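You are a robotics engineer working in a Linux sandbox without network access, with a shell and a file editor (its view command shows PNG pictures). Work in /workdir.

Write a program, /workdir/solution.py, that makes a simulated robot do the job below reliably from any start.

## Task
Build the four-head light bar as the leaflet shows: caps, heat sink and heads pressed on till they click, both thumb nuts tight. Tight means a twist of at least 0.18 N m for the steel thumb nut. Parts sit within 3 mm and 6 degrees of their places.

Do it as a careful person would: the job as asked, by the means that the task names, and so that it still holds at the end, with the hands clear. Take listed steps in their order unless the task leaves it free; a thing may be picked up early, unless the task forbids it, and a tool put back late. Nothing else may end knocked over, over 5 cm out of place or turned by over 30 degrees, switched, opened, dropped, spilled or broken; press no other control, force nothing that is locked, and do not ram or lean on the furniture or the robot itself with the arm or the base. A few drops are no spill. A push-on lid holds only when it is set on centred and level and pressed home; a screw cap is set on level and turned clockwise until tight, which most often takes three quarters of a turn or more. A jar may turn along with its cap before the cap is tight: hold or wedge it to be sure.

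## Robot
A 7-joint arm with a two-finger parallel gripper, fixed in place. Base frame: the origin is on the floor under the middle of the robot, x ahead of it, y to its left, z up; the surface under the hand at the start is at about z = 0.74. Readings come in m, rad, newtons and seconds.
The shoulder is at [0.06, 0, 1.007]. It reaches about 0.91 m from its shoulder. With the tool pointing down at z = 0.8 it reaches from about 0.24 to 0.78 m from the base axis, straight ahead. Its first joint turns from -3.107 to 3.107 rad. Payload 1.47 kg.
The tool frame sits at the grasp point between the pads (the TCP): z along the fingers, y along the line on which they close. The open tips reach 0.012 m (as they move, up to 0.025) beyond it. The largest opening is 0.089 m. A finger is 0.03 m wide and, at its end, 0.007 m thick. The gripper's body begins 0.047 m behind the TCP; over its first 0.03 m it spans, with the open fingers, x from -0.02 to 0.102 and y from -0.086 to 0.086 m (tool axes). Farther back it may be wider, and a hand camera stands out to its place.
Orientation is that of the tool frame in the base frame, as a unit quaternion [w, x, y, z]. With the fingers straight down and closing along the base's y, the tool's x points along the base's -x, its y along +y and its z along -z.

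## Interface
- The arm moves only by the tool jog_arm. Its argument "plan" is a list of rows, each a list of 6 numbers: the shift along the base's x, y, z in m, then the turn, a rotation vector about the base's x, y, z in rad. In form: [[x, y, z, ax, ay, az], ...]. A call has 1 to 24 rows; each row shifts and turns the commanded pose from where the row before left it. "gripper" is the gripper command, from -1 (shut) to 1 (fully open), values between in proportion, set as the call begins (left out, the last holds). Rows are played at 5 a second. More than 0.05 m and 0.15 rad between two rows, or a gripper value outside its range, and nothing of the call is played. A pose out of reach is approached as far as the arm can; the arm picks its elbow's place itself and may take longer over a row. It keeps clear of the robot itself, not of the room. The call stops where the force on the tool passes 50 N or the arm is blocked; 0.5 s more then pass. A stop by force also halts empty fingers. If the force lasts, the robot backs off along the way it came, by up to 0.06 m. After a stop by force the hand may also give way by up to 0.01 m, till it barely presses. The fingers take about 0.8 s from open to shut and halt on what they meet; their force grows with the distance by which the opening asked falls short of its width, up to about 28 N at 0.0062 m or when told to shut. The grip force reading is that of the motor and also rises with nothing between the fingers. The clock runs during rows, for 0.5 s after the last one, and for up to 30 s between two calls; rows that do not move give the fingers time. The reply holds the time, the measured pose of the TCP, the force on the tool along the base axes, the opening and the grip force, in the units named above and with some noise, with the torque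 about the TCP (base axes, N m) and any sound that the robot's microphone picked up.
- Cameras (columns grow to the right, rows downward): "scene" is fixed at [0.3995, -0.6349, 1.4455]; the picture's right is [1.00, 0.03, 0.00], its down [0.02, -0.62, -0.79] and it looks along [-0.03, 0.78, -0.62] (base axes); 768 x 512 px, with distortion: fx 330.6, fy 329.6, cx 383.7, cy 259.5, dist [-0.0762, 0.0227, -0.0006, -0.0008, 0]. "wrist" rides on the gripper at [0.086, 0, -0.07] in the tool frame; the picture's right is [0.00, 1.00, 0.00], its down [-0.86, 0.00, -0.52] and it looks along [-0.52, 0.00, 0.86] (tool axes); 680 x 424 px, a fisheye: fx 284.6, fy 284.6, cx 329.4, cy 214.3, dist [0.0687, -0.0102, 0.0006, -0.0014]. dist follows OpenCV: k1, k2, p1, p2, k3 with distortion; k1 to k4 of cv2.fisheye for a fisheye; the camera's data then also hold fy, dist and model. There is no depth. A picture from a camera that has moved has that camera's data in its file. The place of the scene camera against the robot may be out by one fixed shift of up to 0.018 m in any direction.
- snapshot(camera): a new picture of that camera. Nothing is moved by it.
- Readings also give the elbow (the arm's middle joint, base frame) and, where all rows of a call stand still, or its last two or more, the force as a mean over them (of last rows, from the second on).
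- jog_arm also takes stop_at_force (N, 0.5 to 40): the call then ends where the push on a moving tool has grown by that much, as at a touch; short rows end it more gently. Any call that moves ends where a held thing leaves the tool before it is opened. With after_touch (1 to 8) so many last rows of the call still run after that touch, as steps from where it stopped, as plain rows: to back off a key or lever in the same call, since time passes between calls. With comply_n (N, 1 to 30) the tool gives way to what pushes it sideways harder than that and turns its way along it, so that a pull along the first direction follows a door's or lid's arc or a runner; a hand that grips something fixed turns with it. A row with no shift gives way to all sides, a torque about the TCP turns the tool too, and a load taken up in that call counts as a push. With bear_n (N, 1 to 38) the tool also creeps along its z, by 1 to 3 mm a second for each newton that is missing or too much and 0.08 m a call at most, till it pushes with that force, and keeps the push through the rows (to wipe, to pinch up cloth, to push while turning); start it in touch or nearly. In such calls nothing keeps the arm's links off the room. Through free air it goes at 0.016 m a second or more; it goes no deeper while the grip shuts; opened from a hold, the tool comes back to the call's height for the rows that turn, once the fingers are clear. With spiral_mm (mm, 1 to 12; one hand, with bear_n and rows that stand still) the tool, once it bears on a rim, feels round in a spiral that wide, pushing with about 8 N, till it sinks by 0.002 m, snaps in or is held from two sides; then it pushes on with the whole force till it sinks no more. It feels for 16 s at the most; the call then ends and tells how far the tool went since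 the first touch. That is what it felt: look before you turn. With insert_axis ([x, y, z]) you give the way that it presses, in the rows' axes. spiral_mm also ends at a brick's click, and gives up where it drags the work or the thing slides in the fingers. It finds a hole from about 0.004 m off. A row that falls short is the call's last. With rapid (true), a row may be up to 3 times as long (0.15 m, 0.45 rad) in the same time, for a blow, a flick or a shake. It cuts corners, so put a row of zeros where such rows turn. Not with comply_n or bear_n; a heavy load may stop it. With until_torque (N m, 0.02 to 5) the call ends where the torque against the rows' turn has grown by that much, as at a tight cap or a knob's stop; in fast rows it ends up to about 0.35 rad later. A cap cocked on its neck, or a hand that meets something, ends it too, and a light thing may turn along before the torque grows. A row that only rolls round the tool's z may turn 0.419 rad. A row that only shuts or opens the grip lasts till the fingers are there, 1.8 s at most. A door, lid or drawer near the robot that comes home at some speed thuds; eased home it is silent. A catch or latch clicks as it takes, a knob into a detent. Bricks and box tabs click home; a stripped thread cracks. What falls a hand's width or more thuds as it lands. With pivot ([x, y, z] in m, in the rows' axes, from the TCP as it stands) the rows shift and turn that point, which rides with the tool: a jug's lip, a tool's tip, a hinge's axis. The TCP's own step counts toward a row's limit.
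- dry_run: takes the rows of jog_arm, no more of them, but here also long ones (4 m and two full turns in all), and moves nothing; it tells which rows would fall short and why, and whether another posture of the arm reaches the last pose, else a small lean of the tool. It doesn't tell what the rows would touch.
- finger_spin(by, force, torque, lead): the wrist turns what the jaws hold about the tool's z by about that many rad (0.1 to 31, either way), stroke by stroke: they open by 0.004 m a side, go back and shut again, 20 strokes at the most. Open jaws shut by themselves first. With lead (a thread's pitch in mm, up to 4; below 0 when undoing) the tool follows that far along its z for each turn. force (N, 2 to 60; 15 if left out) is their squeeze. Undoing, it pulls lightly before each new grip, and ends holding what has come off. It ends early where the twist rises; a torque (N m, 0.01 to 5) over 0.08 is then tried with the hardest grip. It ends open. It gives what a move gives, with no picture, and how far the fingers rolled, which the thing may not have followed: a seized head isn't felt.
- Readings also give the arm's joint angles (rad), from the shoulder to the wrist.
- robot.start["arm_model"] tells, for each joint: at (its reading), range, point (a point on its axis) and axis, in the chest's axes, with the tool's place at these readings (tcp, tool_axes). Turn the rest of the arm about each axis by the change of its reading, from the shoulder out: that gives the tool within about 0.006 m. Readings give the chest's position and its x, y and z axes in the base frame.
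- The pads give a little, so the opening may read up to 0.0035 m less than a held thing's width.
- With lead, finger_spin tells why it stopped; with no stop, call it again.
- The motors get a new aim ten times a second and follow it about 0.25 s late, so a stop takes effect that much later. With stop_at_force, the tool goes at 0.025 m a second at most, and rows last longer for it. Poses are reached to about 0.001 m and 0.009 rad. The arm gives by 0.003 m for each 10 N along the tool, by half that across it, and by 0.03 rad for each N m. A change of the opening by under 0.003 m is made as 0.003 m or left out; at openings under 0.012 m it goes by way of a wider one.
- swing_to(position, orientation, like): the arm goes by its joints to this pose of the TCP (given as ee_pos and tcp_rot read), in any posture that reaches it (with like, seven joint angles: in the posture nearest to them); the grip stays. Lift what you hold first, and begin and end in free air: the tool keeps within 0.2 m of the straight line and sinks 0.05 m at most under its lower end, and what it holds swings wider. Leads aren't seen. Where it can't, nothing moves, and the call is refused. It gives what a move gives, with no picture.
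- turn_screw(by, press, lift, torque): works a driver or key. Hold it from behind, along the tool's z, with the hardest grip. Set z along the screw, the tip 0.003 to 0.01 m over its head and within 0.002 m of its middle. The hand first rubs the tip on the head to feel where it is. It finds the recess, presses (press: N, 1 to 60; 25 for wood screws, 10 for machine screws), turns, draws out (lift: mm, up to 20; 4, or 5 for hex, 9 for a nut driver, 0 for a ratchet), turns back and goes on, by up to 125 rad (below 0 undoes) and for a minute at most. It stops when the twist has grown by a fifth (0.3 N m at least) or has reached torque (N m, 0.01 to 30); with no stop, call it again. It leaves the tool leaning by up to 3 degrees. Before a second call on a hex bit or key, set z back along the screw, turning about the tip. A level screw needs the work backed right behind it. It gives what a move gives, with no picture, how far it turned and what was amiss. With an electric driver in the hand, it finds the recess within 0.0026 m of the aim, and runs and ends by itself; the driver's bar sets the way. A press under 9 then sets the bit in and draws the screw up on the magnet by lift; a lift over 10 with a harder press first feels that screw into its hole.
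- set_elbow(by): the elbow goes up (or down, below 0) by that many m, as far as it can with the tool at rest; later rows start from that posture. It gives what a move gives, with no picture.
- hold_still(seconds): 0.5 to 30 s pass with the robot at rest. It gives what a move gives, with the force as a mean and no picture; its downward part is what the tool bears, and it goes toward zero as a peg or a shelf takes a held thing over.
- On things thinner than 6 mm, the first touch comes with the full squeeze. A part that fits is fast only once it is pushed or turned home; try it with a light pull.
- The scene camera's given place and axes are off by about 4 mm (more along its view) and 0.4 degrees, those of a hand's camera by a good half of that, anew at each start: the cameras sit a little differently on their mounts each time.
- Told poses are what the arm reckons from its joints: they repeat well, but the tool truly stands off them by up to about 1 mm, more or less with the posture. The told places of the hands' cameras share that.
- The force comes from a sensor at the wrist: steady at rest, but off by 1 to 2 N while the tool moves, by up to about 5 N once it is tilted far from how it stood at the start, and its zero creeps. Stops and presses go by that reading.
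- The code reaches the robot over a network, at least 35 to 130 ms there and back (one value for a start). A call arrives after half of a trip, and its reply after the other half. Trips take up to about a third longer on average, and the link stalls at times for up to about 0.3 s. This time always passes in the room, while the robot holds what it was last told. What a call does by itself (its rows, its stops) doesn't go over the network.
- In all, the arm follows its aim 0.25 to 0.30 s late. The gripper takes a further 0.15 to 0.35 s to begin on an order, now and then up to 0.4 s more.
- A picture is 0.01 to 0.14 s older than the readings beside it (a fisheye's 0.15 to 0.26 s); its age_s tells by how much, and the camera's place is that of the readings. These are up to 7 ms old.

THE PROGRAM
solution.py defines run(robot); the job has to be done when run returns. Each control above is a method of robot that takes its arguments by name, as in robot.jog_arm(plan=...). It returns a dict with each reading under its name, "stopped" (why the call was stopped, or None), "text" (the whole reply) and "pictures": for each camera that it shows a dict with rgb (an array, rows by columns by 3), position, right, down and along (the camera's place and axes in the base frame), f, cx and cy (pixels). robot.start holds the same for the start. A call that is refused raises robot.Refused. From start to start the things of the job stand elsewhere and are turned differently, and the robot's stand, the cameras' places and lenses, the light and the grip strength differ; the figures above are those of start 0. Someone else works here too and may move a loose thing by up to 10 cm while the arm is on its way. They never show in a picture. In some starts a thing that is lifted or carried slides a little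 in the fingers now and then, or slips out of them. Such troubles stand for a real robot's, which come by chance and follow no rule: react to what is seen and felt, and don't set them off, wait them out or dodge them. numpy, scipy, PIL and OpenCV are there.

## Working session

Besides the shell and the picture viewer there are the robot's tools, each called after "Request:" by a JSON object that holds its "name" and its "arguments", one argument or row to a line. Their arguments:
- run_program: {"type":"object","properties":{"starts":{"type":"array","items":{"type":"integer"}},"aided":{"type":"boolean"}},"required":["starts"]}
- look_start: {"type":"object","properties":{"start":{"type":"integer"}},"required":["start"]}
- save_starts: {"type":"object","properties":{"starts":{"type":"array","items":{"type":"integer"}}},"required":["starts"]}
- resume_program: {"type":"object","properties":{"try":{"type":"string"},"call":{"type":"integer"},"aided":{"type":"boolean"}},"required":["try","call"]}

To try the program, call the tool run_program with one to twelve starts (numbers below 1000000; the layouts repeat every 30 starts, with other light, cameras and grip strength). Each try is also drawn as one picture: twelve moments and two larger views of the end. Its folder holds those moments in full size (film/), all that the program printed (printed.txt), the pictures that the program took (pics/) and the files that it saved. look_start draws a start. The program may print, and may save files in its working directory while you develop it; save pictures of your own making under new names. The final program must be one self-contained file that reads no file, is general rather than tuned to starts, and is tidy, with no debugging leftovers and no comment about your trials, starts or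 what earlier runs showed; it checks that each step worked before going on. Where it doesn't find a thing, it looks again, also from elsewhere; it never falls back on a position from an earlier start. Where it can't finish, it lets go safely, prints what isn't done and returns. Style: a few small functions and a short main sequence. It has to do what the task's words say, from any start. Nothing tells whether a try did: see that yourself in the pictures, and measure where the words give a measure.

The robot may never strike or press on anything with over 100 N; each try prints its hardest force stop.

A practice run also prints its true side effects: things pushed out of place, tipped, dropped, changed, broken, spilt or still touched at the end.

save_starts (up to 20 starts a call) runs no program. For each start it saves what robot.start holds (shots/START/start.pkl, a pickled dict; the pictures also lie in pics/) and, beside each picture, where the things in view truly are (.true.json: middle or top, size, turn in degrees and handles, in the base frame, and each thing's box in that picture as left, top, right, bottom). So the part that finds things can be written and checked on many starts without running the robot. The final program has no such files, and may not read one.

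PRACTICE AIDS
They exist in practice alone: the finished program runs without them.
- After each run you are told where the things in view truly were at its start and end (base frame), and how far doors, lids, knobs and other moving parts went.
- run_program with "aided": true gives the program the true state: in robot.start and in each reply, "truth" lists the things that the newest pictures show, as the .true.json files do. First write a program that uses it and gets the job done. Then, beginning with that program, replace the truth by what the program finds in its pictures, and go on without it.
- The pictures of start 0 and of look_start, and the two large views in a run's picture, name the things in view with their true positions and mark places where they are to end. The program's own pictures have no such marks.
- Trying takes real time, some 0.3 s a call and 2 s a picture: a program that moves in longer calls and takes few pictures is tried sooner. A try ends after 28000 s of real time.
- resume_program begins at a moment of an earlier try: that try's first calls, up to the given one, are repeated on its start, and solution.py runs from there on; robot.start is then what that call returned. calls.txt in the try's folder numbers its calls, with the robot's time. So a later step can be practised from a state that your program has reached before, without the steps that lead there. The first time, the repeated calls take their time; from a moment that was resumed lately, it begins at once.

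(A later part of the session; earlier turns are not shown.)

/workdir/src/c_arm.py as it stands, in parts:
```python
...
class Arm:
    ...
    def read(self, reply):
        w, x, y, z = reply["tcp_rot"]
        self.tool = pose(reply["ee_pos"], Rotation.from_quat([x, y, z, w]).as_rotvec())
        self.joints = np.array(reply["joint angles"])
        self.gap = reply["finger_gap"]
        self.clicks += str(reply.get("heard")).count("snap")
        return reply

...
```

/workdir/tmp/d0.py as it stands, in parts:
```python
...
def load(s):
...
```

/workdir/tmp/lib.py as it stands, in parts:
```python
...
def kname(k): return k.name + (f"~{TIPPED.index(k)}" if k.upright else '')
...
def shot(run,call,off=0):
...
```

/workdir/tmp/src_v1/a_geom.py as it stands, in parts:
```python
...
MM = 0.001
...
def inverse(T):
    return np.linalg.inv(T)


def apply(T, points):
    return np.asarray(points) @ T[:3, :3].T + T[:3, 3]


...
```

```bash
cd /workdir; cat src/g_work.py; cat tmp/dev.py; cat tmp/lib.py
```

```text
# ---------------------------------------------------------------- getting about

def above_all(bench, T):
    """T, raised till the hand is over everything but the leaflet."""
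    return shifted(T, max(0.0, bench.ceiling - apply(T, bench.body())[:, 2].min()) * UP)


def swing_room(bench, goal):
    """The hand's least headroom on a swing to the goal."""
    arm, relief, body = bench.arm, bench.relief(0.015), bench.body()
    end = arm.posture(goal)
    if end is None:
        raise Trouble("a place is out of reach")
    return min(relief.headroom(apply(arm.forward(joints)[0], body)) for joints in np.linspace(arm.joints, end, 25)[2:-2])


def lift_clear(bench):
    height = above_all(bench, bench.arm.tool)[2, 3] - bench.arm.tcp[2]
    if height > 0.003:
        bench.arm.rise(height)


def travel(bench, goal):
    """Bring the empty hand over the goal, by way of two nearer and higher places if something is between."""
    arm = bench.arm
    lift_clear(bench)
    over = above_all(bench, goal)
    if swing_room(bench, over) < 0.008:
        note("detour", swing_room(bench, over))  #DEV
        for bearing, distance, z, lean_x, lean_y, roll in [arm.polar(arm.tool), arm.polar(over)]:
            arm.swing_to(arm.from_polar(bearing, min(distance, 0.5), z + 0.05, lean_x, lean_y, roll))
    arm.swing_to(over)


def check_grip(bench):
    if bench.arm.gap < (bench.held.grip.width - 4.5) * MM:
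        thing = bench.carried
        note("slip", rel(bench, thing.pose))  #DEV
        bench.held, bench.lost_at = None, thing.middle
        raise Trouble(f"the {thing.kind.name} slipped out")


def carry(bench, goal):
    """Bring the held thing over the goal, low and without haste, so that a fall does it no harm."""
    stopped = bench.arm.through(low_path(bench, goal), 0.024)
    check_grip(bench)
    if stopped and apart(bench.arm.tcp, goal[:3, 3]) > 0.01:
        raise Trouble(f"the arm was stopped on its way: {stopped}")


def approach(arm, goal):
    """Go to a goal near by as exactly as the arm can, feeling for anything in the way. Tells if it got there."""
    if arm.line_to(goal, 0.01, stop_at_force=5):
        return arm.tcp[2] - goal[2, 3] < 0.0025
    for _ in range(2):
        if apart(arm.tcp, goal[:3, 3]) > 0.0004:
            arm.jog([0.6 * step_between(arm.tool, goal)])
    return True


# ---------------------------------------------------------------- looking round

def locate_bar(arm, view):
    """The bar's pose, and close pictures of it that also show how the camera sits on the hand."""
    bar, share = spot_bar(view)
    for bearing in (0, 0.6, -0.6, 1.2, -1.2):
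        if share < 0.5:
            arm.swing_to(arm.from_polar(bearing, 0.5, 1.2, 0, -0.5))
            bar, share = spot_bar(arm.look(MAX_GAP))
    if share < 0.5:
        raise Trouble("the bar is not to be seen")
    views = []
    for quarter in (0, 2, 1):
        arm.swing_to(arm.aimed_at(apply(bar, 0.06 * UP), yaw_of(bar) + quarter * TURN / 4, 0, 0.22))
        views.append(arm.look())
    bar, arm.mount = calibrate(views, bar, arm.mount)
    return bar, views


def viewpoint(arm, spot, distance=0.33):
    """A tool pose within reach from which the camera looks down on a spot of the bench."""
    bearing, out = arm.polar(pose(spot))[:2]
    bearing, out, *rest = arm.polar(arm.aimed_at(spot, bearing, np.clip(1.5 * (out - 0.35), 0.1, 0.5), distance))
    return arm.from_polar(bearing, np.clip(out, 0.32, 0.76), *rest)


def tour(bench):
    """Pictures of the whole bench, each time from slightly different places."""
    offset = (0, 0.05, -0.05)[bench.surveys % 3]
    bench.surveys += 1
    views = []
    for y, way in ((-0.13, 1), (0.17, -1)):
        for x in way * np.linspace(-0.46, 0.46, 5):
            travel(bench, viewpoint(bench.arm, apply(bench.bar, (x + way * offset, y, 0))))
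            views.append(bench.arm.look(MAX_GAP))
    return views


def take_stock(bench, views):
    """Find all loose things anew, and look again from elsewhere if one is missing."""
    scenery = [thing for thing in bench.loose if thing.kind in (LEAFLET, STRIP)]
    bench.loose = detect(views, bench.bar, bench.fitted + scenery) + scenery
    if len(bench.loose) < len(parts_left(bench)) + 2:
        note("short", stock(bench))  #DEV
        views = views + tour(bench)
        bench.loose = detect(views, bench.bar, bench.fitted + scenery) + scenery
    bench.outline = bench_outline(views, bench.bar)
    note("stock", stock(bench))  #DEV


# ---------------------------------------------------------------- handling

def take(bench, grasp):
    """Look at a thing from over it, go down and close the fingers on it."""
    arm, thing, grip = bench.arm, grasp.thing, grasp.grip
    note("take", thing.kind.name, rel(bench, thing.pose), "w", grip.width, "play", grip.play, "lean", grasp.lean, "skew", grasp.skew, "cost", grasp.cost)  #DEV
    travel(bench, grasp.pose)
    seen, share = refit(thing, [arm.look(MAX_GAP)], thing.kind.reaches)
    note("hover", (seen.middle - thing.middle) / MM, wrap(yaw_of(seen.pose) - yaw_of(thing.pose)), share)  #DEV
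    if share < 0.35:
        raise Trouble(f"the {thing.kind.name} is no longer where it was")
    thing.pose = seen.pose
    bench.failed.append(grasp.pose)
    arm.line_to(above_all(bench, grasp.pose), gap=min(grip.open_gap, MAX_GAP))
    arm.jog([STILL])
    if not approach(arm, grasp.pose):
        raise Trouble("something is in the hand's way")
    seen, share = refit(thing, [arm.look()], (4, 2, 2))
    note("close", arm.tool[:3, :3].T @ (seen.middle - thing.middle) / MM, wrap(yaw_of(seen.pose) - yaw_of(thing.pose)), share)  #DEV
    if share < 0.12 or share > 0.45 and apart(seen.middle, thing.middle) > 0.003:
        raise Trouble(f"the {thing.kind.name} is no longer where it was")
    arm.set_gap(0)
    if not -4.5 < arm.gap / MM - grip.width < 2.5:
        note("gap", arm.gap / MM)  #DEV
        arm.set_gap(min(grip.open_gap, MAX_GAP))
        raise Trouble(f"the fingers didn't get hold of the {thing.kind.name}")
    note("gripped", arm.gap / MM, apply(inverse(grasp.pose), arm.tcp) / MM)  #DEV
    grasp.tool = grasp.tool @ pose(apply(inverse(grasp.pose), arm.tcp) * (1, 0, 1))
    bench.held = grasp
    bench.loose.remove(thing)
    bench.failed.pop()


def follow_slide(bench):
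    """See how far the held thing has slid down in the fingers."""
    view, look = bench.arm.look(), bench.held.thing.kind.look
    check_grip(bench)
    taken = bench.arm.tool @ inverse(bench.held.tool)
    fits = [fit([view], look, shifted(taken, -depth * UP), [0, 0, 0.002, 0, 0, 0], (4, 2, 2))
            for depth in np.arange(0, 0.019, 0.003)]
    share, slide = max((share * (1.25 if T is fits[0][0] else 1), (taken - T)[2, 3]) for T, share in fits)
    note("slide", slide / MM, share)  #DEV
    bench.held.slide = slide if slide > 0.0015 and share > 0.25 else 0.0


def let_go(bench):
    """Open the fingers a little. Gives the thing that they held."""
    thing, grip = bench.carried, bench.held.grip
    bench.arm.set_gap(min((grip.width + 8) * MM, MAX_GAP))
    bench.held = None
    return thing


def put_down(bench):
    """Set the held thing down on a free part of the bench, or else where it came from."""
    arm, grasp = bench.arm, bench.held
    goal = parking(bench, grasp)
    goal = grasp.pose if goal is None else goal
    note("park", rel(bench, goal @ inverse(grasp.tool)))  #DEV
    carry(bench, goal)
    if approach(arm, shifted(goal, 0.008 * UP)):
        arm.sink(0.014, 4)
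    check_grip(bench)
    note("parked at", rel(bench, bench.carried.pose))  #DEV
    if arm.tcp[2] - goal[2, 3] > 0.018:
        bench.failed.append(goal)
        raise Trouble("something is in the way where a part was to be put down")
    let_go(bench)
    bench.loose.append(Thing(grasp.thing.kind, shifted(goal, (arm.tcp - goal[:3, 3]) * (1, 1, 0)) @ inverse(grasp.tool)))
    if grasp.turns_up:
        take_stock(bench, tour(bench))


def fetch(bench, kind):
    """Take a part of this kind so that it can be fitted, after moving it or its neighbours if need be."""
    for _ in range(6):
        things = [thing for thing in bench.loose if thing.kind.part is kind]
        if not things:
            raise Trouble(f"no {kind.name} is to be seen")
        grasp = fitting_grasp(bench, things)
        if grasp:
            return take(bench, grasp)
        grasp = parking_grasp(bench, things)
        if not grasp:
            break
        take(bench, grasp)
        put_down(bench)
    bench.failed.clear()
    raise Trouble(f"the hand can't get at the {kind.name}")


# ---------------------------------------------------------------- fitting

def insert(bench, place):
    """Lower the held part into its guides, feeling round for them if it lands on their rim."""
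    arm, grasp, clicks = bench.arm, bench.held, bench.arm.clicks
    seat = grasp.thing.kind.seat

    def over(clearance, twist=0.0):
        T = seat_pose(bench.bar, grasp, place, seat.rim + clearance + grasp.slide / MM)
        return T @ upright((0, 0, 0), twist) @ grasp.tool

    def foot():
        return (bench.carried.pose - bench.bar)[2, 3] / MM

    carry(bench, over(20))
    follow_slide(bench)
    for twist in (0, 0.015, -0.015):
        if approach(arm, over(3, twist)):
            arm.sink((foot() - seat.home + 3) * MM, 5)
        note("sunk", rel(bench, bench.carried.pose, place))  #DEV
        check_grip(bench)
        if foot() > seat.entered or grasp.slide and arm.clicks == clicks:
            arm.jog([STILL] * 3, bear_n=6, spiral_mm=4)
            note("spiral", rel(bench, bench.carried.pose, place))  #DEV
        if foot() > seat.entered:
            follow_slide(bench)
        if arm.clicks > clicks:
            return
        if foot() < seat.entered:
            if seat.clicks or foot() > seat.home + 1.5:
                arm.sink((foot() - seat.home + 8) * MM, 19 if seat.clicks else 10, step=0.001)
                note("pushed", rel(bench, bench.carried.pose, place))  #DEV
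            return
        arm.rise(max(0.004, (seat.rim + 4 - foot()) * MM), step=0.01)
    raise Trouble(f"the {grasp.thing.kind.name} doesn't go into its place")


def tighten(arm):
    """Screw the nut down. Tells if it got tight."""
    for _ in range(4):
        reply = arm.read(arm.robot.finger_spin(by=24, force=15, torque=0.3, lead=1))
        if "torque asked for" in (reply["stopped"] or ""):
            return True
    return False


def press_on(arm, thing, force):
    """Press on a fitted part with the finger tips. Gives how far it then stands proud."""
    gap, top = MM * np.array(thing.kind.seat.press)
    goal = pointing_down(apply(thing.pose, (top + tip_depth(gap)) * UP), yaw_of(arm.tool))
    arm.rise(goal[2, 3] + 0.016 - arm.tcp[2], step=0.015)
    arm.set_gap(gap)
    arm.line_to(shifted(goal, 0.014 * UP), 0.02)
    arm.sink(0.018 + force * 0.0003, force)
    return arm.tcp[2] - goal[2, 3]


def install(bench, kind):
    """Fetch a part, fit it at the nearest free place and check that it is home."""
    arm, seat = bench.arm, kind.seat
    fetch(bench, kind)
    place = min(bench.free_places(kind), key=lambda p: apart(p, apply(inverse(bench.bar), arm.tcp) / MM))
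    clicks = arm.clicks
    insert(bench, place)
    thing = Thing(kind, seat_pose(bench.bar, bench.held, place, seat.home - seat.thread))
    tight = tighten(arm) if seat.thread else True
    let_go(bench)
    proud = press_on(arm, thing, 32 if seat.clicks and arm.clicks == clicks else 4)
    note("proud", kind.name, proud / MM, "clicks", arm.clicks - clicks)  #DEV
    if abs(proud) > 0.0025 or not tight or seat.clicks and arm.clicks == clicks:
        bench.lost_at = thing.middle
        raise Trouble(f"the {kind.name} isn't home")
    bench.fitted.append(thing)


def recover(bench):
    """Put down what the hand holds, and look at the bench anew."""
    if bench.held:
        put_down(bench)
    if bench.lost_at is not None:
        look_round(bench, bench.lost_at)  #DEV
        bench.lost_at = None
    take_stock(bench, tour(bench))


def persist(bench, kind):
    for attempt in range(4):
        try:
            if attempt:
                recover(bench)
            return install(bench, kind)
        except Trouble as trouble:
            print(f"A setback: {trouble}.")
            note("TROUBLE", trouble)  #DEV
    raise Trouble(f"a {kind.name} could not be fitted")


def parts_left(bench):
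    return [kind for kind in PARTS for _ in bench.free_places(kind)]


def prepare(robot):
    arm = Arm(robot)
    bar, views = locate_bar(arm, arm.view(robot.start))
    bench = Bench(arm, [Thing(BAR, bar)])
    views += tour(bench)
    bench.fitted[0].pose, arm.mount = calibrate(views, bar, arm.mount)
    take_stock(bench, views)
    return bench


def withdraw(bench):
    """Let go of what the hand still holds, as low as it gets, and take the hand away."""
    if bench.held:
        try:
            put_down(bench)
        except Trouble:
            if bench.held:
                bench.arm.sink(0.15, 4, step=0.004)
                let_go(bench)
    lift_clear(bench)
    bench.arm.rise(0.04)


def run(robot):
    try:
        bench = prepare(robot)
    except Trouble as trouble:
        print(f"Nothing is done: {trouble}.")
        return
    try:
        for kind in parts_left(bench):
            checkpoint(bench)  #DEV
            persist(bench, kind)
        print("The light bar is built.")
    except Trouble as trouble:
        print(f"Stopped: {trouble}. Not fitted:", ", ".join(kind.name for kind in parts_left(bench)))
    withdraw(bench)


# ================================================================ dev logging
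import pickle, time, os, traceback
np.set_printoptions(suppress=True, linewidth=200)
DEV = dict(call=0, t=0.0, t0=time.time(), shots=[], bench=None, arm=None)
def kname(k): return k.name + (f"~{TIPPED.index(k)}" if k.upright else '')
KINDS = {kname(k): k for k in (*PARTS, *TIPPED, BAR, STRIP, LEAFLET)}
def look_round(bench, spot):
    spot = np.r_[spot[:2], BENCH_Z + 0.03]
    for dx, dy in ((0.1, 0), (0, 0.1), (-0.1, 0), (0, -0.1)):
        try:
            travel(bench, viewpoint(bench.arm, spot + bench.bar[:3, :3] @ (dx, dy, 0), 0.2)); bench.arm.look(MAX_GAP)
        except Trouble as t: note('look_round', t)
    note('truth', [(x['name'][-6:], np.round(apply(inverse(bench.bar), x['centre']) / MM).tolist(), x['tilt']) for x in (DEV['shots'][-1]['truth'] or []) if apart(x['centre'], spot) < 0.12 or x['tilt'] > 10])
def _fmt(a):
    if isinstance(a, np.ndarray): return str(a.round(2).tolist())
    if isinstance(a, (float, np.floating)): return f"{a:.3g}"
    return str(a)
def note(*a):
    with open('log.txt', 'a') as f: f.write(f"#{DEV['call']} {DEV['t']:.0f}s/{time.time()-DEV['t0']:.0f} " + ' '.join(map(_fmt, a)) + '\n')
def rel(bench, T, place=(0, 0)):
    R = inverse(bench.bar) @ T
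    return np.r_[R[:3, 3] / MM - (*place, 0), yaw_of(R), lean_of(R)]
def stock(bench):
    DEV['bench'] = bench
    return '; '.join(f"{kname(t.kind)} {np.round(apply(inverse(bench.bar), t.middle)[:2] / MM).astype(int).tolist()} {getattr(t, 'q', '')}" for t in bench.loose)
def freeze(bench):
    return dict(fitted=[(kname(t.kind), t.pose) for t in bench.fitted], loose=[(kname(t.kind), t.pose) for t in bench.loose], outline=bench.outline,
                mount=bench.arm.mount, surveys=bench.surveys, held=bench.held and (kname(bench.held.thing.kind), bench.held.tool))
def checkpoint(bench):
    DEV['bench'] = bench
    pickle.dump(freeze(bench), open(f"state_{DEV['call']}.pkl", 'wb'))
    note('=== checkpoint', len(bench.fitted) - 1)
def thaw(robot, path):
    st = pickle.load(open(path, 'rb')); arm = Arm(robot); arm.mount = st['mount']; arm.jog([STILL])
    return Bench(arm, [Thing(KINDS[n], T) for n, T in st['fitted']], [Thing(KINDS[n], T) for n, T in st['loose']], outline=st['outline'], surveys=st['surveys'])
_KNOWN = {'stopped', 'text', 'time_s', 'ee_pos', 'tcp_rot', 'force', 'moment', 'finger_gap', 'grasp_force', 'joint angles', 'elbow', 'chest position', 'chest axes', 'pictures', 'truth', 'mean force', "joints allow a turn about the tool's z of"}
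class Spy:
    def __init__(s, robot):
        s._r = robot; s.start = robot.start; s.Refused = robot.Refused
        pickle.dump({k: v for k, v in robot.start.items()}, open('start.pkl', 'wb'))
    def __getattr__(s, name):
        def call(**kw):
            try: r = getattr(s._r, name)(**kw)
            except s.Refused as e:
                DEV['call'] += 1; note('REFUSED', name, e); raise
            DEV['call'] += 1; DEV['t'] = r.get('time_s', DEV['t'])
            extra = {k: v for k, v in r.items() if k not in _KNOWN and not k.startswith('stopped in')}
            stop = (r.get('stopped') or '').split(';')[0].replace('the force on the tool changed by as much as was asked', 'touch')
            opts = {k: (round(v, 2) if isinstance(v, float) else v) for k, v in kw.items() if k not in ('plan', 'position', 'orientation', 'like', 'camera')}
            with open('calls.log', 'a') as f:
                f.write(f"#{DEV['call']} {DEV['t']} {name} {len(kw.get('plan', ''))} {np.sum(kw.get('plan', [[0]]), 0).round(4).tolist()} {opts} -> {r.get('ee_pos')} F{r.get('force')} M{r.get('moment')} g{r.get('finger_gap')} J{r.get('joint angles')} {stop} {extra}\n")
            if 'heard' in extra or name == 'finger_spin' or (stop and 'touch' not in stop): note('  >', name, stop, extra)
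            if name == 'snapshot':
                arm, bench = DEV['arm'], DEV['bench']
                DEV['shots'].append(dict(call=DEV['call'], tool=arm.tool, gap=arm.gap, mount=arm.mount, state=bench and freeze(bench), truth=r.get('truth'),
                                         pic={k: v for k, v in r['pictures']['wrist'].items() if k != 'rgb'}))
                pickle.dump(DEV['shots'], open('shots.pkl', 'wb'))
            return r
        return call
_arm_init = Arm.__init__
def _init(self, robot):
    DEV['arm'] = self; _arm_init(self, robot)
Arm.__init__ = _init
_run = run
def run(robot):
    global prepare
    if globals().get('RESUME'):
        DEV['call'] = int(RESUME.split('_')[-1][:-4]); prepare = lambda r: thaw(r, RESUME)
    try: _run(Spy(robot))
    except Exception:
        note(traceback.format_exc()); raise
    note('END')
import glob, pickle, json, sys, os
for _f in sorted(glob.glob('/workdir/src/[a-y]_*.py')): exec(compile(open(_f).read(),_f,'exec'))
def ld(f,cam='wrist'): return pickle.load(open(f,'rb'))['pictures'][cam]
NOM=np.eye(4); _a=np.array([-0.5172,0,0.8558]); NOM[:3]=np.c_[[0,1,0],np.cross(_a,[0,1,0]),_a,[0.086,0,-0.07]]
def draw(view,edges,T,zoom=3,crop=None,gamma=0.7):
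    im=(255*(view.rgb[:,:,::-1]/255.)**gamma).astype(np.uint8)
    im=cv2.resize(im,None,fx=zoom,fy=zoom,interpolation=cv2.INTER_CUBIC)
    px=view.project(apply(T,edges.points)); m=edges.misses(T)
    for p,s,e in zip(px,edges.strength,m):
        cv2.circle(im,tuple(np.round(((p+0.5)*zoom-0.5)*8).astype(int)),8,(0,255,0) if s>0.3 and abs(e)<1 else (0,0,255),-1,shift=3)
    if crop is not None:
        c=((px.mean(0) if len(px) else np.array([340,212]))*zoom).astype(int); im=cv2.getRectSubPix(im,(crop,crop),(float(c[0]),float(c[1])))
    return im
def grid(ims,n):
    ims=list(ims)
    while len(ims)%n: ims.append(np.zeros_like(ims[0]))
    return np.vstack([np.hstack(ims[i:i+n]) for i in range(0,len(ims),n)])
def load_views(path,mount=np.eye(4)):
    rec=pickle.load(open(path,'rb'))
    return rec,[View(r['pic'],mount,[apply(r['tool'],s) for s in fingers(FINGER_AS_SEEN,r["gap"])+PALM_AS_SEEN]) for r in rec]
def ortho(view,T,z,half=(55,55),ppm=5,gamma=0.7,step=10):
    """T-frame plane at height z(mm); x right, y up"""
    xs=np.arange(-half[0],half[0],1/ppm); ys=np.arange(half[1],-half[1],-1/ppm)
    X,Y=np.meshgrid(xs,ys); P=apply(T,np.stack([X,Y,0*X+z],-1)*MM)
    m=view.project(P).astype(np.float32)
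    im=cv2.remap(view.rgb[:,:,::-1].copy(),m,None,cv2.INTER_CUBIC)
    im=(255*(im/255.)**gamma).astype(np.uint8)
    if step:
      for x in range(-500,501,step):
        for y in range(-500,501,step):
            if abs(x)<half[0] and abs(y)<half[1]:
                cv2.drawMarker(im,(int(round((x+half[0])*ppm)),int(round((half[1]-y)*ppm))),(255,0,255) if x and y else (0,255,255),0,5,1)
    return im
def zoom(view,P,half=60,k=5,gamma=0.7,solids=(),color=(0,255,255)):
    c=np.round(view.project(np.array(P))).astype(int)
    im=cv2.getRectSubPix(view.rgb[:,:,::-1].copy(),(2*half+1,2*half+1),(float(c[0]),float(c[1])))
    im=cv2.resize((255*(im/255.)**gamma).astype(np.uint8),None,fx=k,fy=k,interpolation=cv2.INTER_CUBIC)
    for s in solids:
        px=view.outline(s)[1]; q=(px-c+half+0.5)*k-0.5
        cv2.polylines(im,[np.round(q*8).astype(np.int32)],True,color,1,cv2.LINE_AA,shift=3)
    return im
def load_rec(path):
    rec=pickle.load(open(path,'rb'))
    return rec,[View(r['pic'],r['mount'],[apply(r['tool'],s) for s in fingers(FINGER_AS_SEEN,r["gap"])+PALM_AS_SEEN]) for r in rec]
from PIL import Image
def kname(k): return k.name + (f"~{TIPPED.index(k)}" if k.upright else '')
KINDS={kname(k):k for k in (*PARTS,*TIPPED,BAR,STRIP,LEAFLET)}
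def note(*a): pass
_shots={}
def shots(run):
    if run not in _shots: _shots[run]=pickle.load(open(f'/workdir/runs/{run}/shots.pkl','rb'))
    return _shots[run]
def shot(run,call,off=0):
    s=min(shots(run),key=lambda s:abs(s['call']-call))
    fs=sorted(glob.glob(f"/workdir/runs/{run}/pics/*_wrist.png"),key=lambda f:int(os.path.basename(f).split('_')[0])); f=fs[len(fs)-len(shots(run))+[x['call'] for x in shots(run)].index(s['call'])]
    pic=dict(s['pic'],rgb=np.array(Image.open(f).convert('RGB')))
    v=View(pic,s['mount'],[apply(s['tool'],x) for x in fingers(FINGER_AS_SEEN,s['gap'])+PALM_AS_SEEN]); v.s=s; v.tool=s['tool']
    st=s['state']
    if st:
        v.fitted=[Thing(KINDS[n],T) for n,T in st['fitted']]; v.loose=[Thing(KINDS[n],T) for n,T in st['loose']]; v.bar=v.fitted[0].pose
        v.held=st['held'] and Thing(KINDS[st['held'][0]],s['tool']@inverse(st['held'][1]))
    return v
def label(im,t): cv2.putText(im,t,(4,16),0,0.5,(0,255,255),1,cv2.LINE_AA); return im
def held_shots(run): return [s['call'] for s in shots(run) if s['state'] and s['state']['held']]
```

```bash
cd /workdir; grep -n "TROUBLE" runs/017_start94/log.txt | head; grep -n -B6 -m1 "TROUBLE" runs/017_start94/log.txt | cut -c1-200; cat tmp/sumlog.py; cat start0/pics/000_wrist.json | head -30
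```

```text
14:#70 114s/247 TROUBLE the sleeve is no longer where it was
204:#575 1293s/2944 TROUBLE something is in the way where a part was to be put down
207:#577 1296s/2950 TROUBLE something is in the way where a part was to be put down
210:#579 1301s/2956 TROUBLE something is in the way where a part was to be put down
213:#581 1307s/2963 TROUBLE something is in the way where a part was to be put down
8-#56 94s/222 sunk [0.05, 0.44, 39.4, -0.79, 0.01]
9-#61 101s/229 proud sleeve 0.0768 clicks 0
10-#61 101s/229 === checkpoint 1
11-#61 101s/229 take sleeve [-53.33, -185.3, -0.0, -0.0, 0.0] w 15 play 7 lean 0 skew 0 cost 0.00819
12-#65 106s/238 hover [-0.35, 0.21, -0.0] -1.78e-14 0.981
13-#70 114s/247 close [-2.13, -2.29, 0.0] -2.66e-15 0.0435
14:#70 114s/247 TROUBLE the sleeve is no longer where it was
import sys,re,glob
def show(d,only=None):
    print('=====',d)
    cur=''
    for l in open(d+'/log.txt'):
        l=l.strip()
        m=re.match(r'#(\d+) (\S+) +(.*)',l)
        if not m: print(l); continue
        c,t,r=m.groups()
        r=r.replace('-0.0,','0,').replace('0.0,','0,').replace(', ',',')
        if r.startswith('take'):
            if cur: print(cur)
            a=re.match(r'take (.*?) \[(.*?)\] w (\S+) play (\S+) lean (\S+) skew (\S+) cost (\S+)',r)
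            cur=f"#{c} {a[1]}"+(f" w{a[3]}p{a[4]}l{float(a[5]):.1f}s{a[6]}" if float(a[7])>0.9 or abs(float(a[5]))>0.01 else '')
        elif r.startswith('hover'): cur+=' hov '+r.split()[-1][:4]
        elif r.startswith('close'): cur+=' cl '+r.split()[1].split(',')[0][1:]+'/'+r.split()[-1][:4]
        elif r.startswith('gripped'): cur+=' g'+r.split()[1]
        elif r.startswith('in hand'): p=r.split(); v=eval(p[2]); cur+=f' ih({v[0]:.1f},{v[2]:.1f},{float(p[3]):.2f})/{p[4][:4]}'
        elif r.startswith('slide'): p=r.split(); cur+=f' sl{float(p[1]):.1f}/{p[2][:4]}'
        elif r.split()[0] in('slip','truth','gap'): cur+=' '+r
        elif r.startswith('short'): cur+=' SHORT'
        elif r.startswith('bar '): p=r.split(); v=eval(p[1]); cur+=f' b({v[0]:.1f},{v[1]:.1f})/{p[3][:4]}'
        elif r.split()[0] in('sunk','spiral','pushed'): v=eval(r.split()[1]); cur+=f' {r.split()[0][:2]}({v[0]:.1f},{v[1]:.1f},{v[2]:.1f})'
        elif r.startswith('proud'): cur+=' PR '+r.split()[-3][:5]+' c'+r.split()[-1]
        elif r.startswith('TROUBLE'): cur+=f' !!#{c} '+r[8:50]
        elif r.startswith('parked'): cur+=' parked'
        elif r.startswith('>') and 'heard' in r: cur+=' <'+re.search(r"'heard': '(.*?)'",r)[1]+'>'
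        elif r.startswith('> finger_spin'): cur+=' spin'+re.search(r"rolled': ([-\d.]+)",r)[1][:4]
        elif r.startswith('REFUSED') or r.startswith('detour'): cur+=' '+r[:30]
    print(cur)
for a in sys.argv[2:]: show(f'runs/{sys.argv[1]}_start{a}')
{"position": [0.2774, 0.1496, 1.1014], "right": [0.0013, 1.0, 0.0011], "down": [0.8558, -0.0018, 0.5172], "along": [0.5172, 0.0003, -0.8558], "f": 284.6, "cx": 329.4, "cy": 214.3, "fy": 284.6, "dist": [0.0687, -0.0102, 0.0006, -0.0014], "model": "fisheye", "age_s": 0.2}
```

View /workdir/start0/pics/000_scene.png

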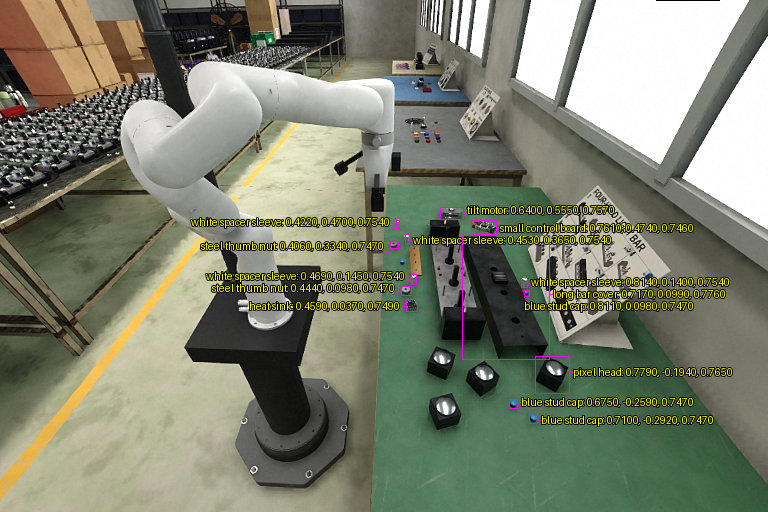

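```bash
cd /workdir; sed -n '/^#570 /,/^#579 /p' runs/017_start94/calls.log | cut -c1-330; echo; sed -n '/^#344 /,/^#349 /p' runs/017_start105/calls.log | cut -c1-330
```

```text
#570 1284.7 jog_arm 1 [0.0003, 0.0002, 0.0002, -0.0042, 0.001, 0.0014] {} -> [0.7641, -0.302, 0.7846] F[0.0, 0.4, 0.0] M[-0.01, -0.02, 0.01] g0.0636 J[-0.415, 1.091, -0.005, 0.984, 0.087, 0.773, -0.248]  {}
#571 1285.5 jog_arm 1 [0.0, 0.0, 0.0, 0.0, 0.0, 0.0] {} -> [0.7642, -0.3021, 0.7845] F[0.0, -0.1, 0.4] M[0.05, -0.02, 0.02] g0.0636 J[-0.415, 1.093, -0.003, 0.983, 0.087, 0.773, -0.248]  {}
#572 1285.5 snapshot 0 [0] {} -> None FNone MNone gNone JNone  {'taken': ''}
#573 1287.6 jog_arm 1 [0.0, 0.0, 0.0, 0.0, 0.0, 0.0] {'gripper': -1.0} -> [0.7641, -0.3024, 0.7847] F[0.2, -0.4, 0.6] M[0.04, 0.01, 0.02] g0.05 J[-0.417, 1.091, -0.003, 0.983, 0.086, 0.773, -0.251]  {}
#574 1291.7 jog_arm 15 [-0.1849, -0.0702, 0.022, 0.0012, 0.0006, -0.4036] {} -> [0.5792, -0.3719, 0.8072] F[0.3, 0.2, 2.0] M[0.1, -0.02, 0.0] g0.05 J[-0.501, 0.592, -0.129, 1.815, 0.171, 0.443, -0.119]  {}
#575 1292.7 jog_arm 2 [-0.0, -0.0007, -0.0145, -0.0058, 0.0056, -0.0027] {'stop_at_force': 5} -> [0.5781, -0.373, 0.8064] F[-0.7, 0.2, 0.8] M[0.04, 0.03, 0.02] g0.05 J[-0.497, 0.592, -0.136, 1.819, 0.166, 0.44, -0.115] stopped in row 2: touch {}
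#576 1295.3 jog_arm 7 [0.0019, 0.0025, 0.0004, 0.0015, 0.0006, 0.4982] {} -> [0.5809, -0.3699, 0.8075] F[-0.1, -0.1, 0.2] M[0.05, 0.0, 0.02] g0.05 J[-0.731, 0.604, 0.098, 1.773, 0.187, 0.513, -0.686]  {}
#577 1296.4 jog_arm 2 [-0.0009, -0.0006, -0.0148, 0.0053, -0.0026, 0.0017] {'stop_at_force': 5} -> [0.5811, -0.3704, 0.8065] F[-0.5, 0.2, 0.8] M[0.07, 0.03, 0.04] g0.05 J[-0.731, 0.607, 0.098, 1.772, 0.188, 0.511, -0.686] stopped in row 2: touch {}
#578 1300.0 jog_arm 12 [-0.0037, -0.0037, 0.0005, -0.0172, 0.0097, -0.9985] {} -> [0.5778, -0.3725, 0.8069] F[0.0, 0.4, -0.5] M[0.01, -0.02, 0.03] g0.05 J[-0.251, 0.637, -0.38, 1.784, 0.126, 0.503, 0.485]  {}
#579 1301.2 jog_arm 2 [-0.0004, -0.0016, -0.0142, 0.0005, 0.0032, 0.0008] {'stop_at_force': 5} -> [0.578, -0.3738, 0.8061] F[-1.2, 0.4, 1.0] M[-0.02, -0.04, 0.04] g0.05 J[-0.253, 0.641, -0.38, 1.78, 0.126, 0.501, 0.483] stopped in row 2: touch {}

#344 608.9 jog_arm 1 [0.0, 0.0, 0.0, 0.0, 0.0, 0.0] {'gripper': 1.0} -> [0.639, 0.5382, 0.8987] F[0.6, 0.0, 0.4] M[-0.07, 0.07, 0.08] g0.0888 J[0.639, 0.99, 0.031, 0.923, 0.534, 0.867, -1.093]  {}
#345 608.9 snapshot 0 [0] {} -> None FNone MNone gNone JNone  {'taken': ''}
#346 610.6 jog_arm 1 [-0.0005, -0.0003, -0.0003, -0.0009, 0.0009, -0.0017] {'gripper': 0.44} -> [0.639, 0.5383, 0.8987] F[0.6, 0.0, 0.4] M[-0.07, 0.06, 0.07] g0.064 J[0.639, 0.99, 0.031, 0.923, 0.534, 0.867, -1.093]  {}
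#347 611.5 jog_arm 1 [0.0, 0.0, 0.0, 0.0, 0.0, 0.0] {} -> [0.639, 0.5382, 0.8987] F[0.5, 0.0, 0.3] M[-0.06, 0.06, 0.06] g0.064 J[0.639, 0.99, 0.031, 0.923, 0.534, 0.867, -1.093]  {}
#348 617.8 jog_arm 17 [-0.0005, -0.0003, -0.1295, -0.0009, 0.0009, -0.0017] {'stop_at_force': 5} -> [0.6382, 0.5389, 0.7718] F[0.7, 1.2, 0.7] M[-0.17, 0.08, 0.08] g0.064 J[0.621, 1.182, 0.096, 0.93, 0.553, 0.686, -1.203] stopped in row 17: touch {}
#349 619.8 jog_arm 6 [0.0, 0.0, 0.1268, 0.0, 0.0, 0.0] {} -> [0.6383, 0.5375, 0.8985] F[0.7, 0.1, 0.7] M[-0.12, 0.08, 0.08] g0.064 J[0.62, 0.984, 0.072, 0.934, 0.494, 0.859, -1.079]  {}
```

```bash
cd /workdir; python tmp/sumlog.py 017 107 98 | cut -c1-260 | grep -v "^#[0-9]* \(sleeve\|cap\) hov [0-9.]* cl [-0-9./]* g[0-9.]* sl[-0-9./]* su" 
```

```text
===== runs/017_start107
#129 motor hov 0.98 cl -0.14/0.79 g44 sl-0.1/0.72 su(0.1,0.0,51.0) sp(-0.1,-0.2,40.3) PR -0.73 c0
#151 motor w44p7l0.3s0 hov 0.98 cl -0.15/0.99 g44 parked
#167 motor hov 0.99 cl -0.5/0.87 g44 sl-0.9/0.48 su(0.1,0.4,40.5) PR -0.73 c0
#258 cap w14p7l0.5s0 hov 0.96 cl 0.08/0.91 g13.6 parked
#297 board hov 0.78 cl -0.48/0.73 g49.6 sl3.8/0.72 su(-0.1,-0.3,48.3) sp(0.1,-1.3,45.2) PR -0.83 c0
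#321 heat sink hov 0.99 cl -0.94/0.94 g24 sl-0.3/0.85 su(0.2,-0.7,53.2) pu(0.8,0.4,52.7) <snap> PR -0.33 c1
#344 cover w38p7l0.2s0 hov 0.78 cl -0.34/0.65 g40 sl-1.7/0.79 su(0.2,0.2,35.7) PR -0.53 c0
#368 thumb nut hov 0.98 cl -0.76/0.92 g24 sl-0.4/0.94 su(-0.1,0.1,96.0) spin19.1 spin15.7 spin3.19 PR -0.03 c0
#393 thumb nut hov 0.98 cl -0.96/0.68 g24 sl-0.2/1.1 su(-0.1,-0.3,96.2) spin18.8 spin15.7 spin3.85 PR -0.13 c0
#416 head hov 0.95 cl -1.08/0.65 g50 sl-1.0/0.53 su(0.1,0.1,100.4) pu(0.1,0.7,95.4) <snap> PR -3.16 c1 !!#439 the head isn't home truth [('sleeve',[104.0,36.0,53.0],0),('sleeve',[104.0,-38.0,53.0],0),(' motor',[104.0,-1.0,57.0],0),('ud cap',[104.0,-38.0,76.0],
#509 head hov 0.94 cl -0.74/0.64 g50 sl-1.0/0.72 su(1.8,-2.9,124.1) sp(1.3,-17.8,120.4) sl-0.6/0.50 su(1.7,-16.5,121.6) sp(0.6,-49.0,90.4) pu(1.0,-49.1,90.2) PR -1.36 c0 !!#534 the head isn't home truth [('sleeve',[103.0,37.0,53.0],0),('sleeve',[104.0,-38.0,53
#602 head w50p7l0.7s0 hov 0.81 !!#608 something is in the hand's way SHORT
#669 head w50p7l0.1s0 hov 0.92 cl -0.86/0.71 g50 parked
#684 head hov 0.91 cl -1.36/0.66 g50 sl-1.9/0.59 su(2.7,-2.7,126.6) sp(2.9,-18.2,122.4) sl-0.9/0.46 su(3.0,-22.1,121.9) sp(3.0,-48.4,91.4) pu(3.0,-48.4,91.1) PR -3.16 c0 !!#712 the head isn't home
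===== runs/017_start98
 SHORT
#155 motor w13p5l0.3s0 hov 0.95 cl -0.22/0.81 g12.9 parked
#171 motor hov 0.95 cl -0.04/0.75 g43.9 sl-1.6/0.50 su(-0.1,1.1,40.1) PR -0.49 c0
#194 motor w44p7l0.6s0 hov 0.88 cl -0.36/0.74 g43.9 parked
#210 motor hov 0.99 cl 0.27/0.72 g43.9 sl-0.9/0.65 su(0.3,0.1,40.3) PR -0.79 c0
#305 cap w14p7l0.3s0 hov 0.76 cl -0.11/0.75 g13.9 parked
#347 board hov 0.81 cl -0.4/0.78 g49.5 sl-1.4/0.61 su(0.2,1.0,48.0) PR -0.79 c0
#371 heat sink hov 0.86 cl -0.65/0.97 g24.1 sl-1.3/1.14 su(0.8,0.6,53.0) pu(0.5,1.4,52.8) <snap> PR -0.69 c1
#395 cover hov 0.65 cl -1.36/0.53 g39.9 sl-2.4/0.47 su(-0.4,0.2,35.6) PR -0.29 c0
#418 thumb nut hov 0.96 cl -0.63/0.82 g24.1 sl-0.5/1 su(-0.1,-0.2,95.9) spin18.1 spin15.5 spin4.73 PR -0.08 c0
#443 thumb nut hov 0.96 cl -0.09/0.24 g26.1 sl-0.9/0.98 su(0.4,0.4,96.0) spin19.3 spin15.7 spin2.32 PR -0.19 c0
#467 head hov 0.87 cl -1.02/0.62 g50.2 sl-1.3/0.48 su(0.2,-0.7,103.1) sp(0.3,-0.8,97.0) <snap> pu(0.5,-0.8,91.7) PR -1.01 c1
#490 head hov 0.96 cl -1.0/0.67 g50.2 sl0.1/0.63 su(0.9,-0.4,104.0) sp(0.4,-1.0,97.3) <snap> pu(0.2,-0.8,91.5) PR -1.11 c1
#517 head w50p7l0.1s0 hov 0.92 cl -0.83/0.60 g50.2 parked
#531 head hov 0.92 cl -0.38/0.63 g50.2 sl-0.2/0.6 su(0.3,-0.4,103.4) sp(0.3,-0.7,97.1) <snap> pu(0.4,-0.8,91.8) PR -1.01 c1 !!#558 no head is to be seen SHORT !!#619 no head is to be seen SHORT !!#679 no head is to be seen SHORT !!#739 no head is to be seen
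```

```bash
cd /workdir; sed -n '/^#580 /,$p' runs/017_start94/calls.log | cut -c1-300; tail -22 runs/017_start94/log.txt | cut -c1-200; ls runs/017_start94 runs/017_start94/film
```

```text
#580 1305.8 jog_arm 17 [0.0017, 0.0056, 0.0011, 0.0714, -0.0225, 1.4975] {} -> [0.5793, -0.3668, 0.8068] F[-0.1, 0.1, -0.3] M[0.01, -0.02, 0.02] g0.05 J[-0.878, 0.663, 0.236, 1.66, 0.183, 0.698, -1.211]  {}
#581 1306.9 jog_arm 2 [0.0004, -0.0014, -0.0141, 0.0005, -0.0014, -0.0012] {'stop_at_force': 5} -> [0.5795, -0.3667, 0.806] F[-0.1, 0.3, 1.2] M[0.13, 0.03, 0.02] g0.05 J[-0.876, 0.665, 0.236, 1.66, 0.185, 0.696, -1.21] stopped in row 2: touch {}
#582 1312.7 jog_arm 22 [-0.0044, -0.0078, 0.0014, -0.1459, 0.102, -1.9906] {} -> [0.5752, -0.3759, 0.8076] F[-0.2, 0.6, -0.5] M[-0.01, -0.04, 0.06] g0.05 J[-0.133, 0.731, -0.524, 1.644, 0.112, 0.707, 1.026]  {}
#583 1313.7 jog_arm 2 [-0.0001, 0.0014, -0.0149, -0.002, -0.0063, 0.0006] {'stop_at_force': 5} -> [0.5751, -0.3752, 0.8063] F[-0.6, 0.9, 0.6] M[0.01, -0.05, 0.08] g0.05 J[-0.133, 0.733, -0.522, 1.646, 0.112, 0.705, 1.025] stopped in row 2: touch {}
#584 1314.8 jog_arm 24 [0.0, 0.0, -0.0947, 0.0, 0.0, 0.0] {'stop_at_force': 4} -> [0.5746, -0.3754, 0.806] F[-0.2, 1.1, 0.9] M[0.0, -0.04, 0.07] g0.05 J[-0.136, 0.728, -0.518, 1.656, 0.117, 0.691, 1.021] stopped in row 3: touch {}
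#585 1315.9 jog_arm 1 [0.0, 0.0, 0.0, 0.0, 0.0, 0.0] {'gripper': 0.3} -> [0.5747, -0.3753, 0.8059] F[-0.2, 0.7, 0.2] M[-0.06, -0.04, 0.06] g0.0585 J[-0.127, 0.728, -0.525, 1.662, 0.11, 0.684, 1.03]  {}
#586 1317.7 jog_arm 6 [0.0, 0.0, 0.1298, 0.0, 0.0, 0.0] {} -> [0.5753, -0.3755, 0.9358] F[-0.2, 0.3, 0.1] M[0.0, -0.04, 0.06] g0.0585 J[-0.091, 0.553, -0.588, 1.543, 0.044, 0.963, 1.018]  {}
#587 1319.0 jog_arm 2 [0.0, 0.0, 0.04, 0.0, 0.0, 0.0] {} -> [0.5746, -0.3753, 0.9761] F[-0.4, 0.4, 0.0] M[-0.02, -0.07, 0.08] g0.0585 J[-0.091, 0.52, -0.599, 1.473, 0.03, 1.063, 1.009]  {}
#556 1261s/2894 pushed [0.2, -0.78, 91.71, -0.01, 0.02]
#561 1268s/2908 proud head -0.282 clicks 1
#561 1268s/2908 === checkpoint 18
#561 1268s/2908 take head [350.84, 224.06, 0.0, 1.36, 0.0] w 50 play 7 lean 0.3 skew 0 cost 0.409
#565 1274s/2921 hover [0.02, -0.51, 0.0] -0.00426 0.852
#572 1286s/2935 close [-1.16, -0.04, -0.36] 0.00429 0.656
#573 1288s/2937 gripped 50 [0.03, -0.08, -0.57]
#573 1288s/2937 park [420.0, 40.0, 0.0, 0.95, 0.0]
#575 1293s/2944 parked at [420.38, 39.02, 21.7, 0.95, 0.0]
#575 1293s/2944 TROUBLE something is in the way where a part was to be put down
#575 1293s/2944 park [420.0, 40.0, 0.0, 1.45, 0.0]
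#577 1296s/2950 parked at [420.09, 41.0, 21.81, 1.45, 0.0]
#577 1296s/2950 TROUBLE something is in the way where a part was to be put down
#577 1296s/2950 park [420.0, 40.0, 0.0, 0.45, 0.0]
#579 1301s/2956 parked at [419.81, 40.81, 21.38, 0.45, 0.01]
#579 1301s/2956 TROUBLE something is in the way where a part was to be put down
#579 1301s/2956 park [420.0, 40.0, 0.0, 1.95, 0.0]
#581 1307s/2963 parked at [418.5, 39.71, 21.31, 1.95, 0.0]
#581 1307s/2963 TROUBLE something is in the way where a part was to be put down
#581 1307s/2964 park [420.0, 40.0, 0.0, -0.05, 0.0]
#583 1314s/2971 parked at [420.46, 39.66, 21.62, -0.05, 0.01]
#587 1319s/2976 END
runs/017_start94:
calls.log
calls.txt
film
film.png
log.txt
pics
printed.txt
shots.pkl
solution.py
start.pkl
state_152.pkl
state_174.pkl
state_196.pkl
state_216.pkl
state_255.pkl
state_276.pkl
state_298.pkl
state_322.pkl
state_345.pkl
state_388.pkl
state_39.pkl
state_410.pkl
state_433.pkl
state_458.pkl
state_485.pkl
state_507.pkl
state_534.pkl
state_561.pkl
state_61.pkl

runs/017_start94/film:
00_0s.png
01_35s.png
02_85s.png
03_128s.png
04_211s.png
05_268s.png
06_369s.png
07_466s.png
08_645s.png
09_1016s.png
10_1135s.png
11_1319s.png
```

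View /workdir/runs/017_start94/film/11_1319s.png

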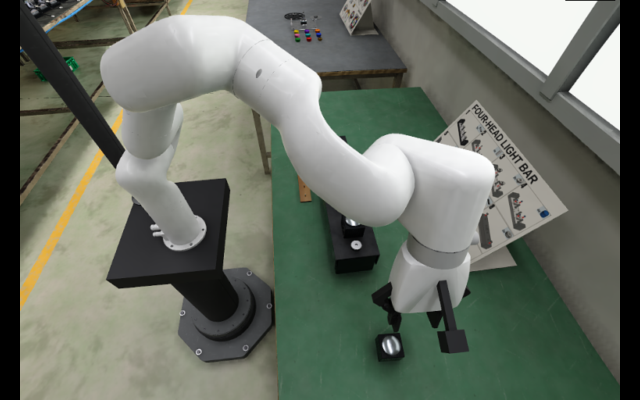

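```bash
cd /workdir; cat > tmp/e1.py <<'E'
exec(open('/workdir/tmp/lib.py').read())
run='017_start94'
v=shot(run,565); v2=shot(run,572)
for x in v2.s['truth']: print(x['name'], np.round(apply(inverse(v.bar),x['centre'])/MM), x['tilt'])
a=v.rgb[:,:,::-1].copy(); b=v2.rgb[:,:,::-1].copy()
cv2.imwrite('tmp/l.png',np.hstack([a,b]))
print([ (kname(t.kind), np.round(apply(inverse(v.bar),t.middle)/MM)) for t in v.loose])
print(v.bar)
E
python tmp/e1.py; tail -5 runs/017_start94/calls.txt; cat runs/017_start94/printed.txt
```

```text
white spacer sleeve [103. -38.  54.] 0
white spacer sleeve [-104.  -39.   54.] 0
white spacer sleeve [-104.   35.   54.] 0
white spacer sleeve [103.  36.  54.] 0
tilt motor [-104.   -2.   58.] 0
tilt motor [103.  -1.  58.] 0
small control board [ 0. -1. 54.] 0
long bar cover [-1. -1. 72.] 0
blue stud cap [103. -38.  77.] 0
blue stud cap [-104.   35.   77.] 0
blue stud cap [103.  36.  77.] 0
blue stud cap [-104.  -39.   77.] 0
heat sink [ 0. -1. 61.] 0
steel thumb nut [-208.   -2.   97.] 0
steel thumb nut [208.  -1.  97.] 0
pixel head [-52.  -2. 117.] 0
[('head', array([351., 224.,  22.])), ('leaflet', array([ 65., 373.,  11.])), ('peg strip', array([-105., -105.,    3.]))]
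[[-1.25182482e-03  9.99999216e-01 -1.96761408e-10  5.35912032e-01]
 [-9.99999216e-01 -1.25182482e-03 -1.92443615e-10  5.01598991e-02]
 [-1.92689775e-10  1.96520349e-10  1.00000000e+00  7.40098872e-01]
 [ 0.00000000e+00  0.00000000e+00  0.00000000e+00  1.00000000e+00]]
583 1313.7 s jog_arm
584 1314.8 s jog_arm
585 1315.9 s jog_arm
586 1317.7 s jog_arm
587 1319.0 s jog_arm
A setback: the sleeve is no longer where it was.
A setback: something is in the way where a part was to be put down.
A setback: something is in the way where a part was to be put down.
A setback: something is in the way where a part was to be put down.
A setback: something is in the way where a part was to be put down.
Stopped: a head could not be fitted. Not fitted: head
```

```bash
cd /workdir; for r in 96 100 103 107 92 93 99 102 105 91 94 98; do echo "== $r"; grep -E " (slip|truth) " runs/017_start$r/log.txt | cut -c1-420; done
```

```text
== 96
#140 237s/414 slip [-260.84, 56.83, 109.2, 1.79, 0.0]
#153 250s/432 truth [(' motor', [-302.0, -6.0, 17.0], 0), (' motor', [-236.0, 81.0, 29.0], 38)]
== 100
#270 451s/714 slip [91.46, -114.23, 39.0, -0.62, 0.0]
#283 466s/738 truth [('sleeve', [104.0, -37.0, 53.0], 0), (' motor', [104.0, -0.0, 57.0], 0), ('ud cap', [124.0, -120.0, 6.0], 0), ('ud cap', [104.0, -37.0, 76.0], 0), ('mb nut', [136.0, -105.0, 6.0], 0), ('mb nut', [55.0, -129.0, 6.0], 0)]
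#531 1190s/2547 slip [66.87, -56.55, 128.1, 0.07, 0.0]
#544 1202s/2574 truth [('sleeve', [104.0, -37.0, 53.0], 0), ('sleeve', [104.0, 37.0, 53.0], 0), (' motor', [104.0, -0.0, 57.0], 0), (' board', [-0.0, -0.0, 53.0], 0), (' cover', [1.0, 1.0, 71.0], 0), ('ud cap', [104.0, 37.0, 76.0], 0), ('ud cap', [104.0, -37.0, 76.0], 0), ('t sink', [-0.0, -0.0, 60.0], 0), ('l head', [156.0, -0.0, 116.0], 1)]
#586 1257s/2674 slip [52.55, 85.42, 114.71, 1.44, 0.01]
#599 1269s/2700 truth [('sleeve', [104.0, 37.0, 53.0], 0), (' motor', [104.0, -0.0, 57.0], 0), (' board', [-0.0, -0.0, 53.0], 0), (' cover', [1.0, 1.0, 71.0], 0), ('ud cap', [104.0, 37.0, 76.0], 0), ('t sink', [-0.0, -0.0, 60.0], 0)]
#664 1368s/2927 slip [243.87, 164.43, 21.7, 0.56, 0.0]
#677 1383s/2950 truth []
#742 1492s/3114 slip [322.37, -84.9, 30.33, 0.2, 0.01]
#755 1508s/3136 truth []
== 103
#238 442s/716 slip [404.23, -40.56, 22.1, -0.44, 0.0]
#251 456s/738 truth [(' motor', [444.0, -11.0, 16.0], 0)]
#592 1362s/3078 slip [63.53, 138.6, 84.7, 0.19, 0.01]
#605 1373s/3097 truth [('sleeve', [103.0, 37.0, 53.0], 0), ('ud cap', [103.0, 36.0, 76.0], 0)]
== 107
#449 1056s/2442 truth [('sleeve', [104.0, 36.0, 53.0], 0), ('sleeve', [104.0, -38.0, 53.0], 0), (' motor', [104.0, -1.0, 57.0], 0), ('ud cap', [104.0, -38.0, 76.0], 0), ('ud cap', [103.0, 37.0, 76.0], 0), ('mb nut', [208.0, -0.0, 96.0], 0)]
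#542 1170s/2769 truth [('sleeve', [103.0, 37.0, 53.0], 0), ('sleeve', [104.0, -38.0, 53.0], 0), (' motor', [103.0, -0.0, 57.0], 0), ('ud cap', [104.0, -38.0, 76.0], 0), ('ud cap', [103.0, 37.0, 76.0], 0), ('mb nut', [208.0, -0.0, 96.0], 0), ('l head', [211.0, -80.0, 24.0], 90)]
== 92
== 93
== 99
== 102
== 105
== 91
== 94
== 98
```

```bash
cd /workdir; python - <<'E'
import json,glob
f=sorted(glob.glob('shots/*/pics/*scene*.true.json'))[0]
d=json.load(open(f)); 
d=d if isinstance(d,list) else d.get('things',d)
seen=set()
for x in d:
    if x['name'] in seen: continue
    seen.add(x['name']); print(x)
E
ls runs | tr '\n' ' '
```

```text
{'name': 'white spacer sleeve', 'centre': [0.453, 0.365, 0.754], 'size': [0.015, 0.015, 0.028], 'yaw': -22.0, 'tilt': 0, 'foot_top_z': [0.74, 0.767], 'box': [405, 234, 409, 243]}
{'name': 'tilt motor', 'centre': [0.576, 0.446, 0.757], 'size': [0.092, 0.044, 0.034], 'yaw': 176.0, 'tilt': 0, 'foot_top_z': [0.74, 0.774]}
{'name': 'small control board', 'centre': [0.761, 0.474, 0.746], 'size': [0.05, 0.088, 0.012], 'yaw': 61.0, 'tilt': 0, 'foot_top_z': [0.74, 0.752], 'box': [471, 220, 496, 234]}
{'name': 'long bar cover', 'centre': [0.717, 0.099, 0.776], 'size': [0.47, 0.111, 0.072], 'yaw': 92.0, 'tilt': 0, 'foot_top_z': [0.74, 0.812], 'box': [462, 235, 549, 359]}
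{'name': 'blue stud cap', 'centre': [0.436, 0.238, 0.747], 'size': [0.014, 0.014, 0.014], 'yaw': 74.0, 'tilt': 0, 'foot_top_z': [0.74, 0.753]}
{'name': 'heat sink', 'centre': [0.459, 0.037, 0.749], 'size': [0.024, 0.024, 0.018], 'yaw': -69.0, 'tilt': 0, 'foot_top_z': [0.74, 0.758], 'box': [406, 299, 417, 311]}
{'name': 'steel thumb nut', 'centre': [0.406, 0.334, 0.747], 'size': [0.026, 0.026, 0.015], 'yaw': 26.0, 'tilt': 0, 'foot_top_z': [0.74, 0.755], 'box': [390, 241, 398, 248]}
{'name': 'pixel head', 'centre': [0.779, -0.194, 0.765], 'size': [0.05, 0.05, 0.05], 'yaw': 143.0, 'tilt': 0, 'foot_top_z': [0.74, 0.79], 'box': [535, 356, 569, 393]}
002_start1 004_start0 005_start0 006_start0 007_start2 007_start7 008_start21 009_start16 010_start16 011_start16 012_start16 013_start16 014_start16 015_start30 015_start32 015_start35 015_start37 015_start38 015_start41 015_start42 015_start45 015_start47 015_start54 015_start58 015_start59 016_start60 016_start62 016_start64 016_start65 016_start67 016_start71 016_start74 016_start76 016_start81 016_start86 016_start88 016_start89 017_start100 017_start102 017_start103 017_start105 017_start107 017_start91 017_start92 017_start93 017_start94 017_start96 017_start98 017_start99 
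```

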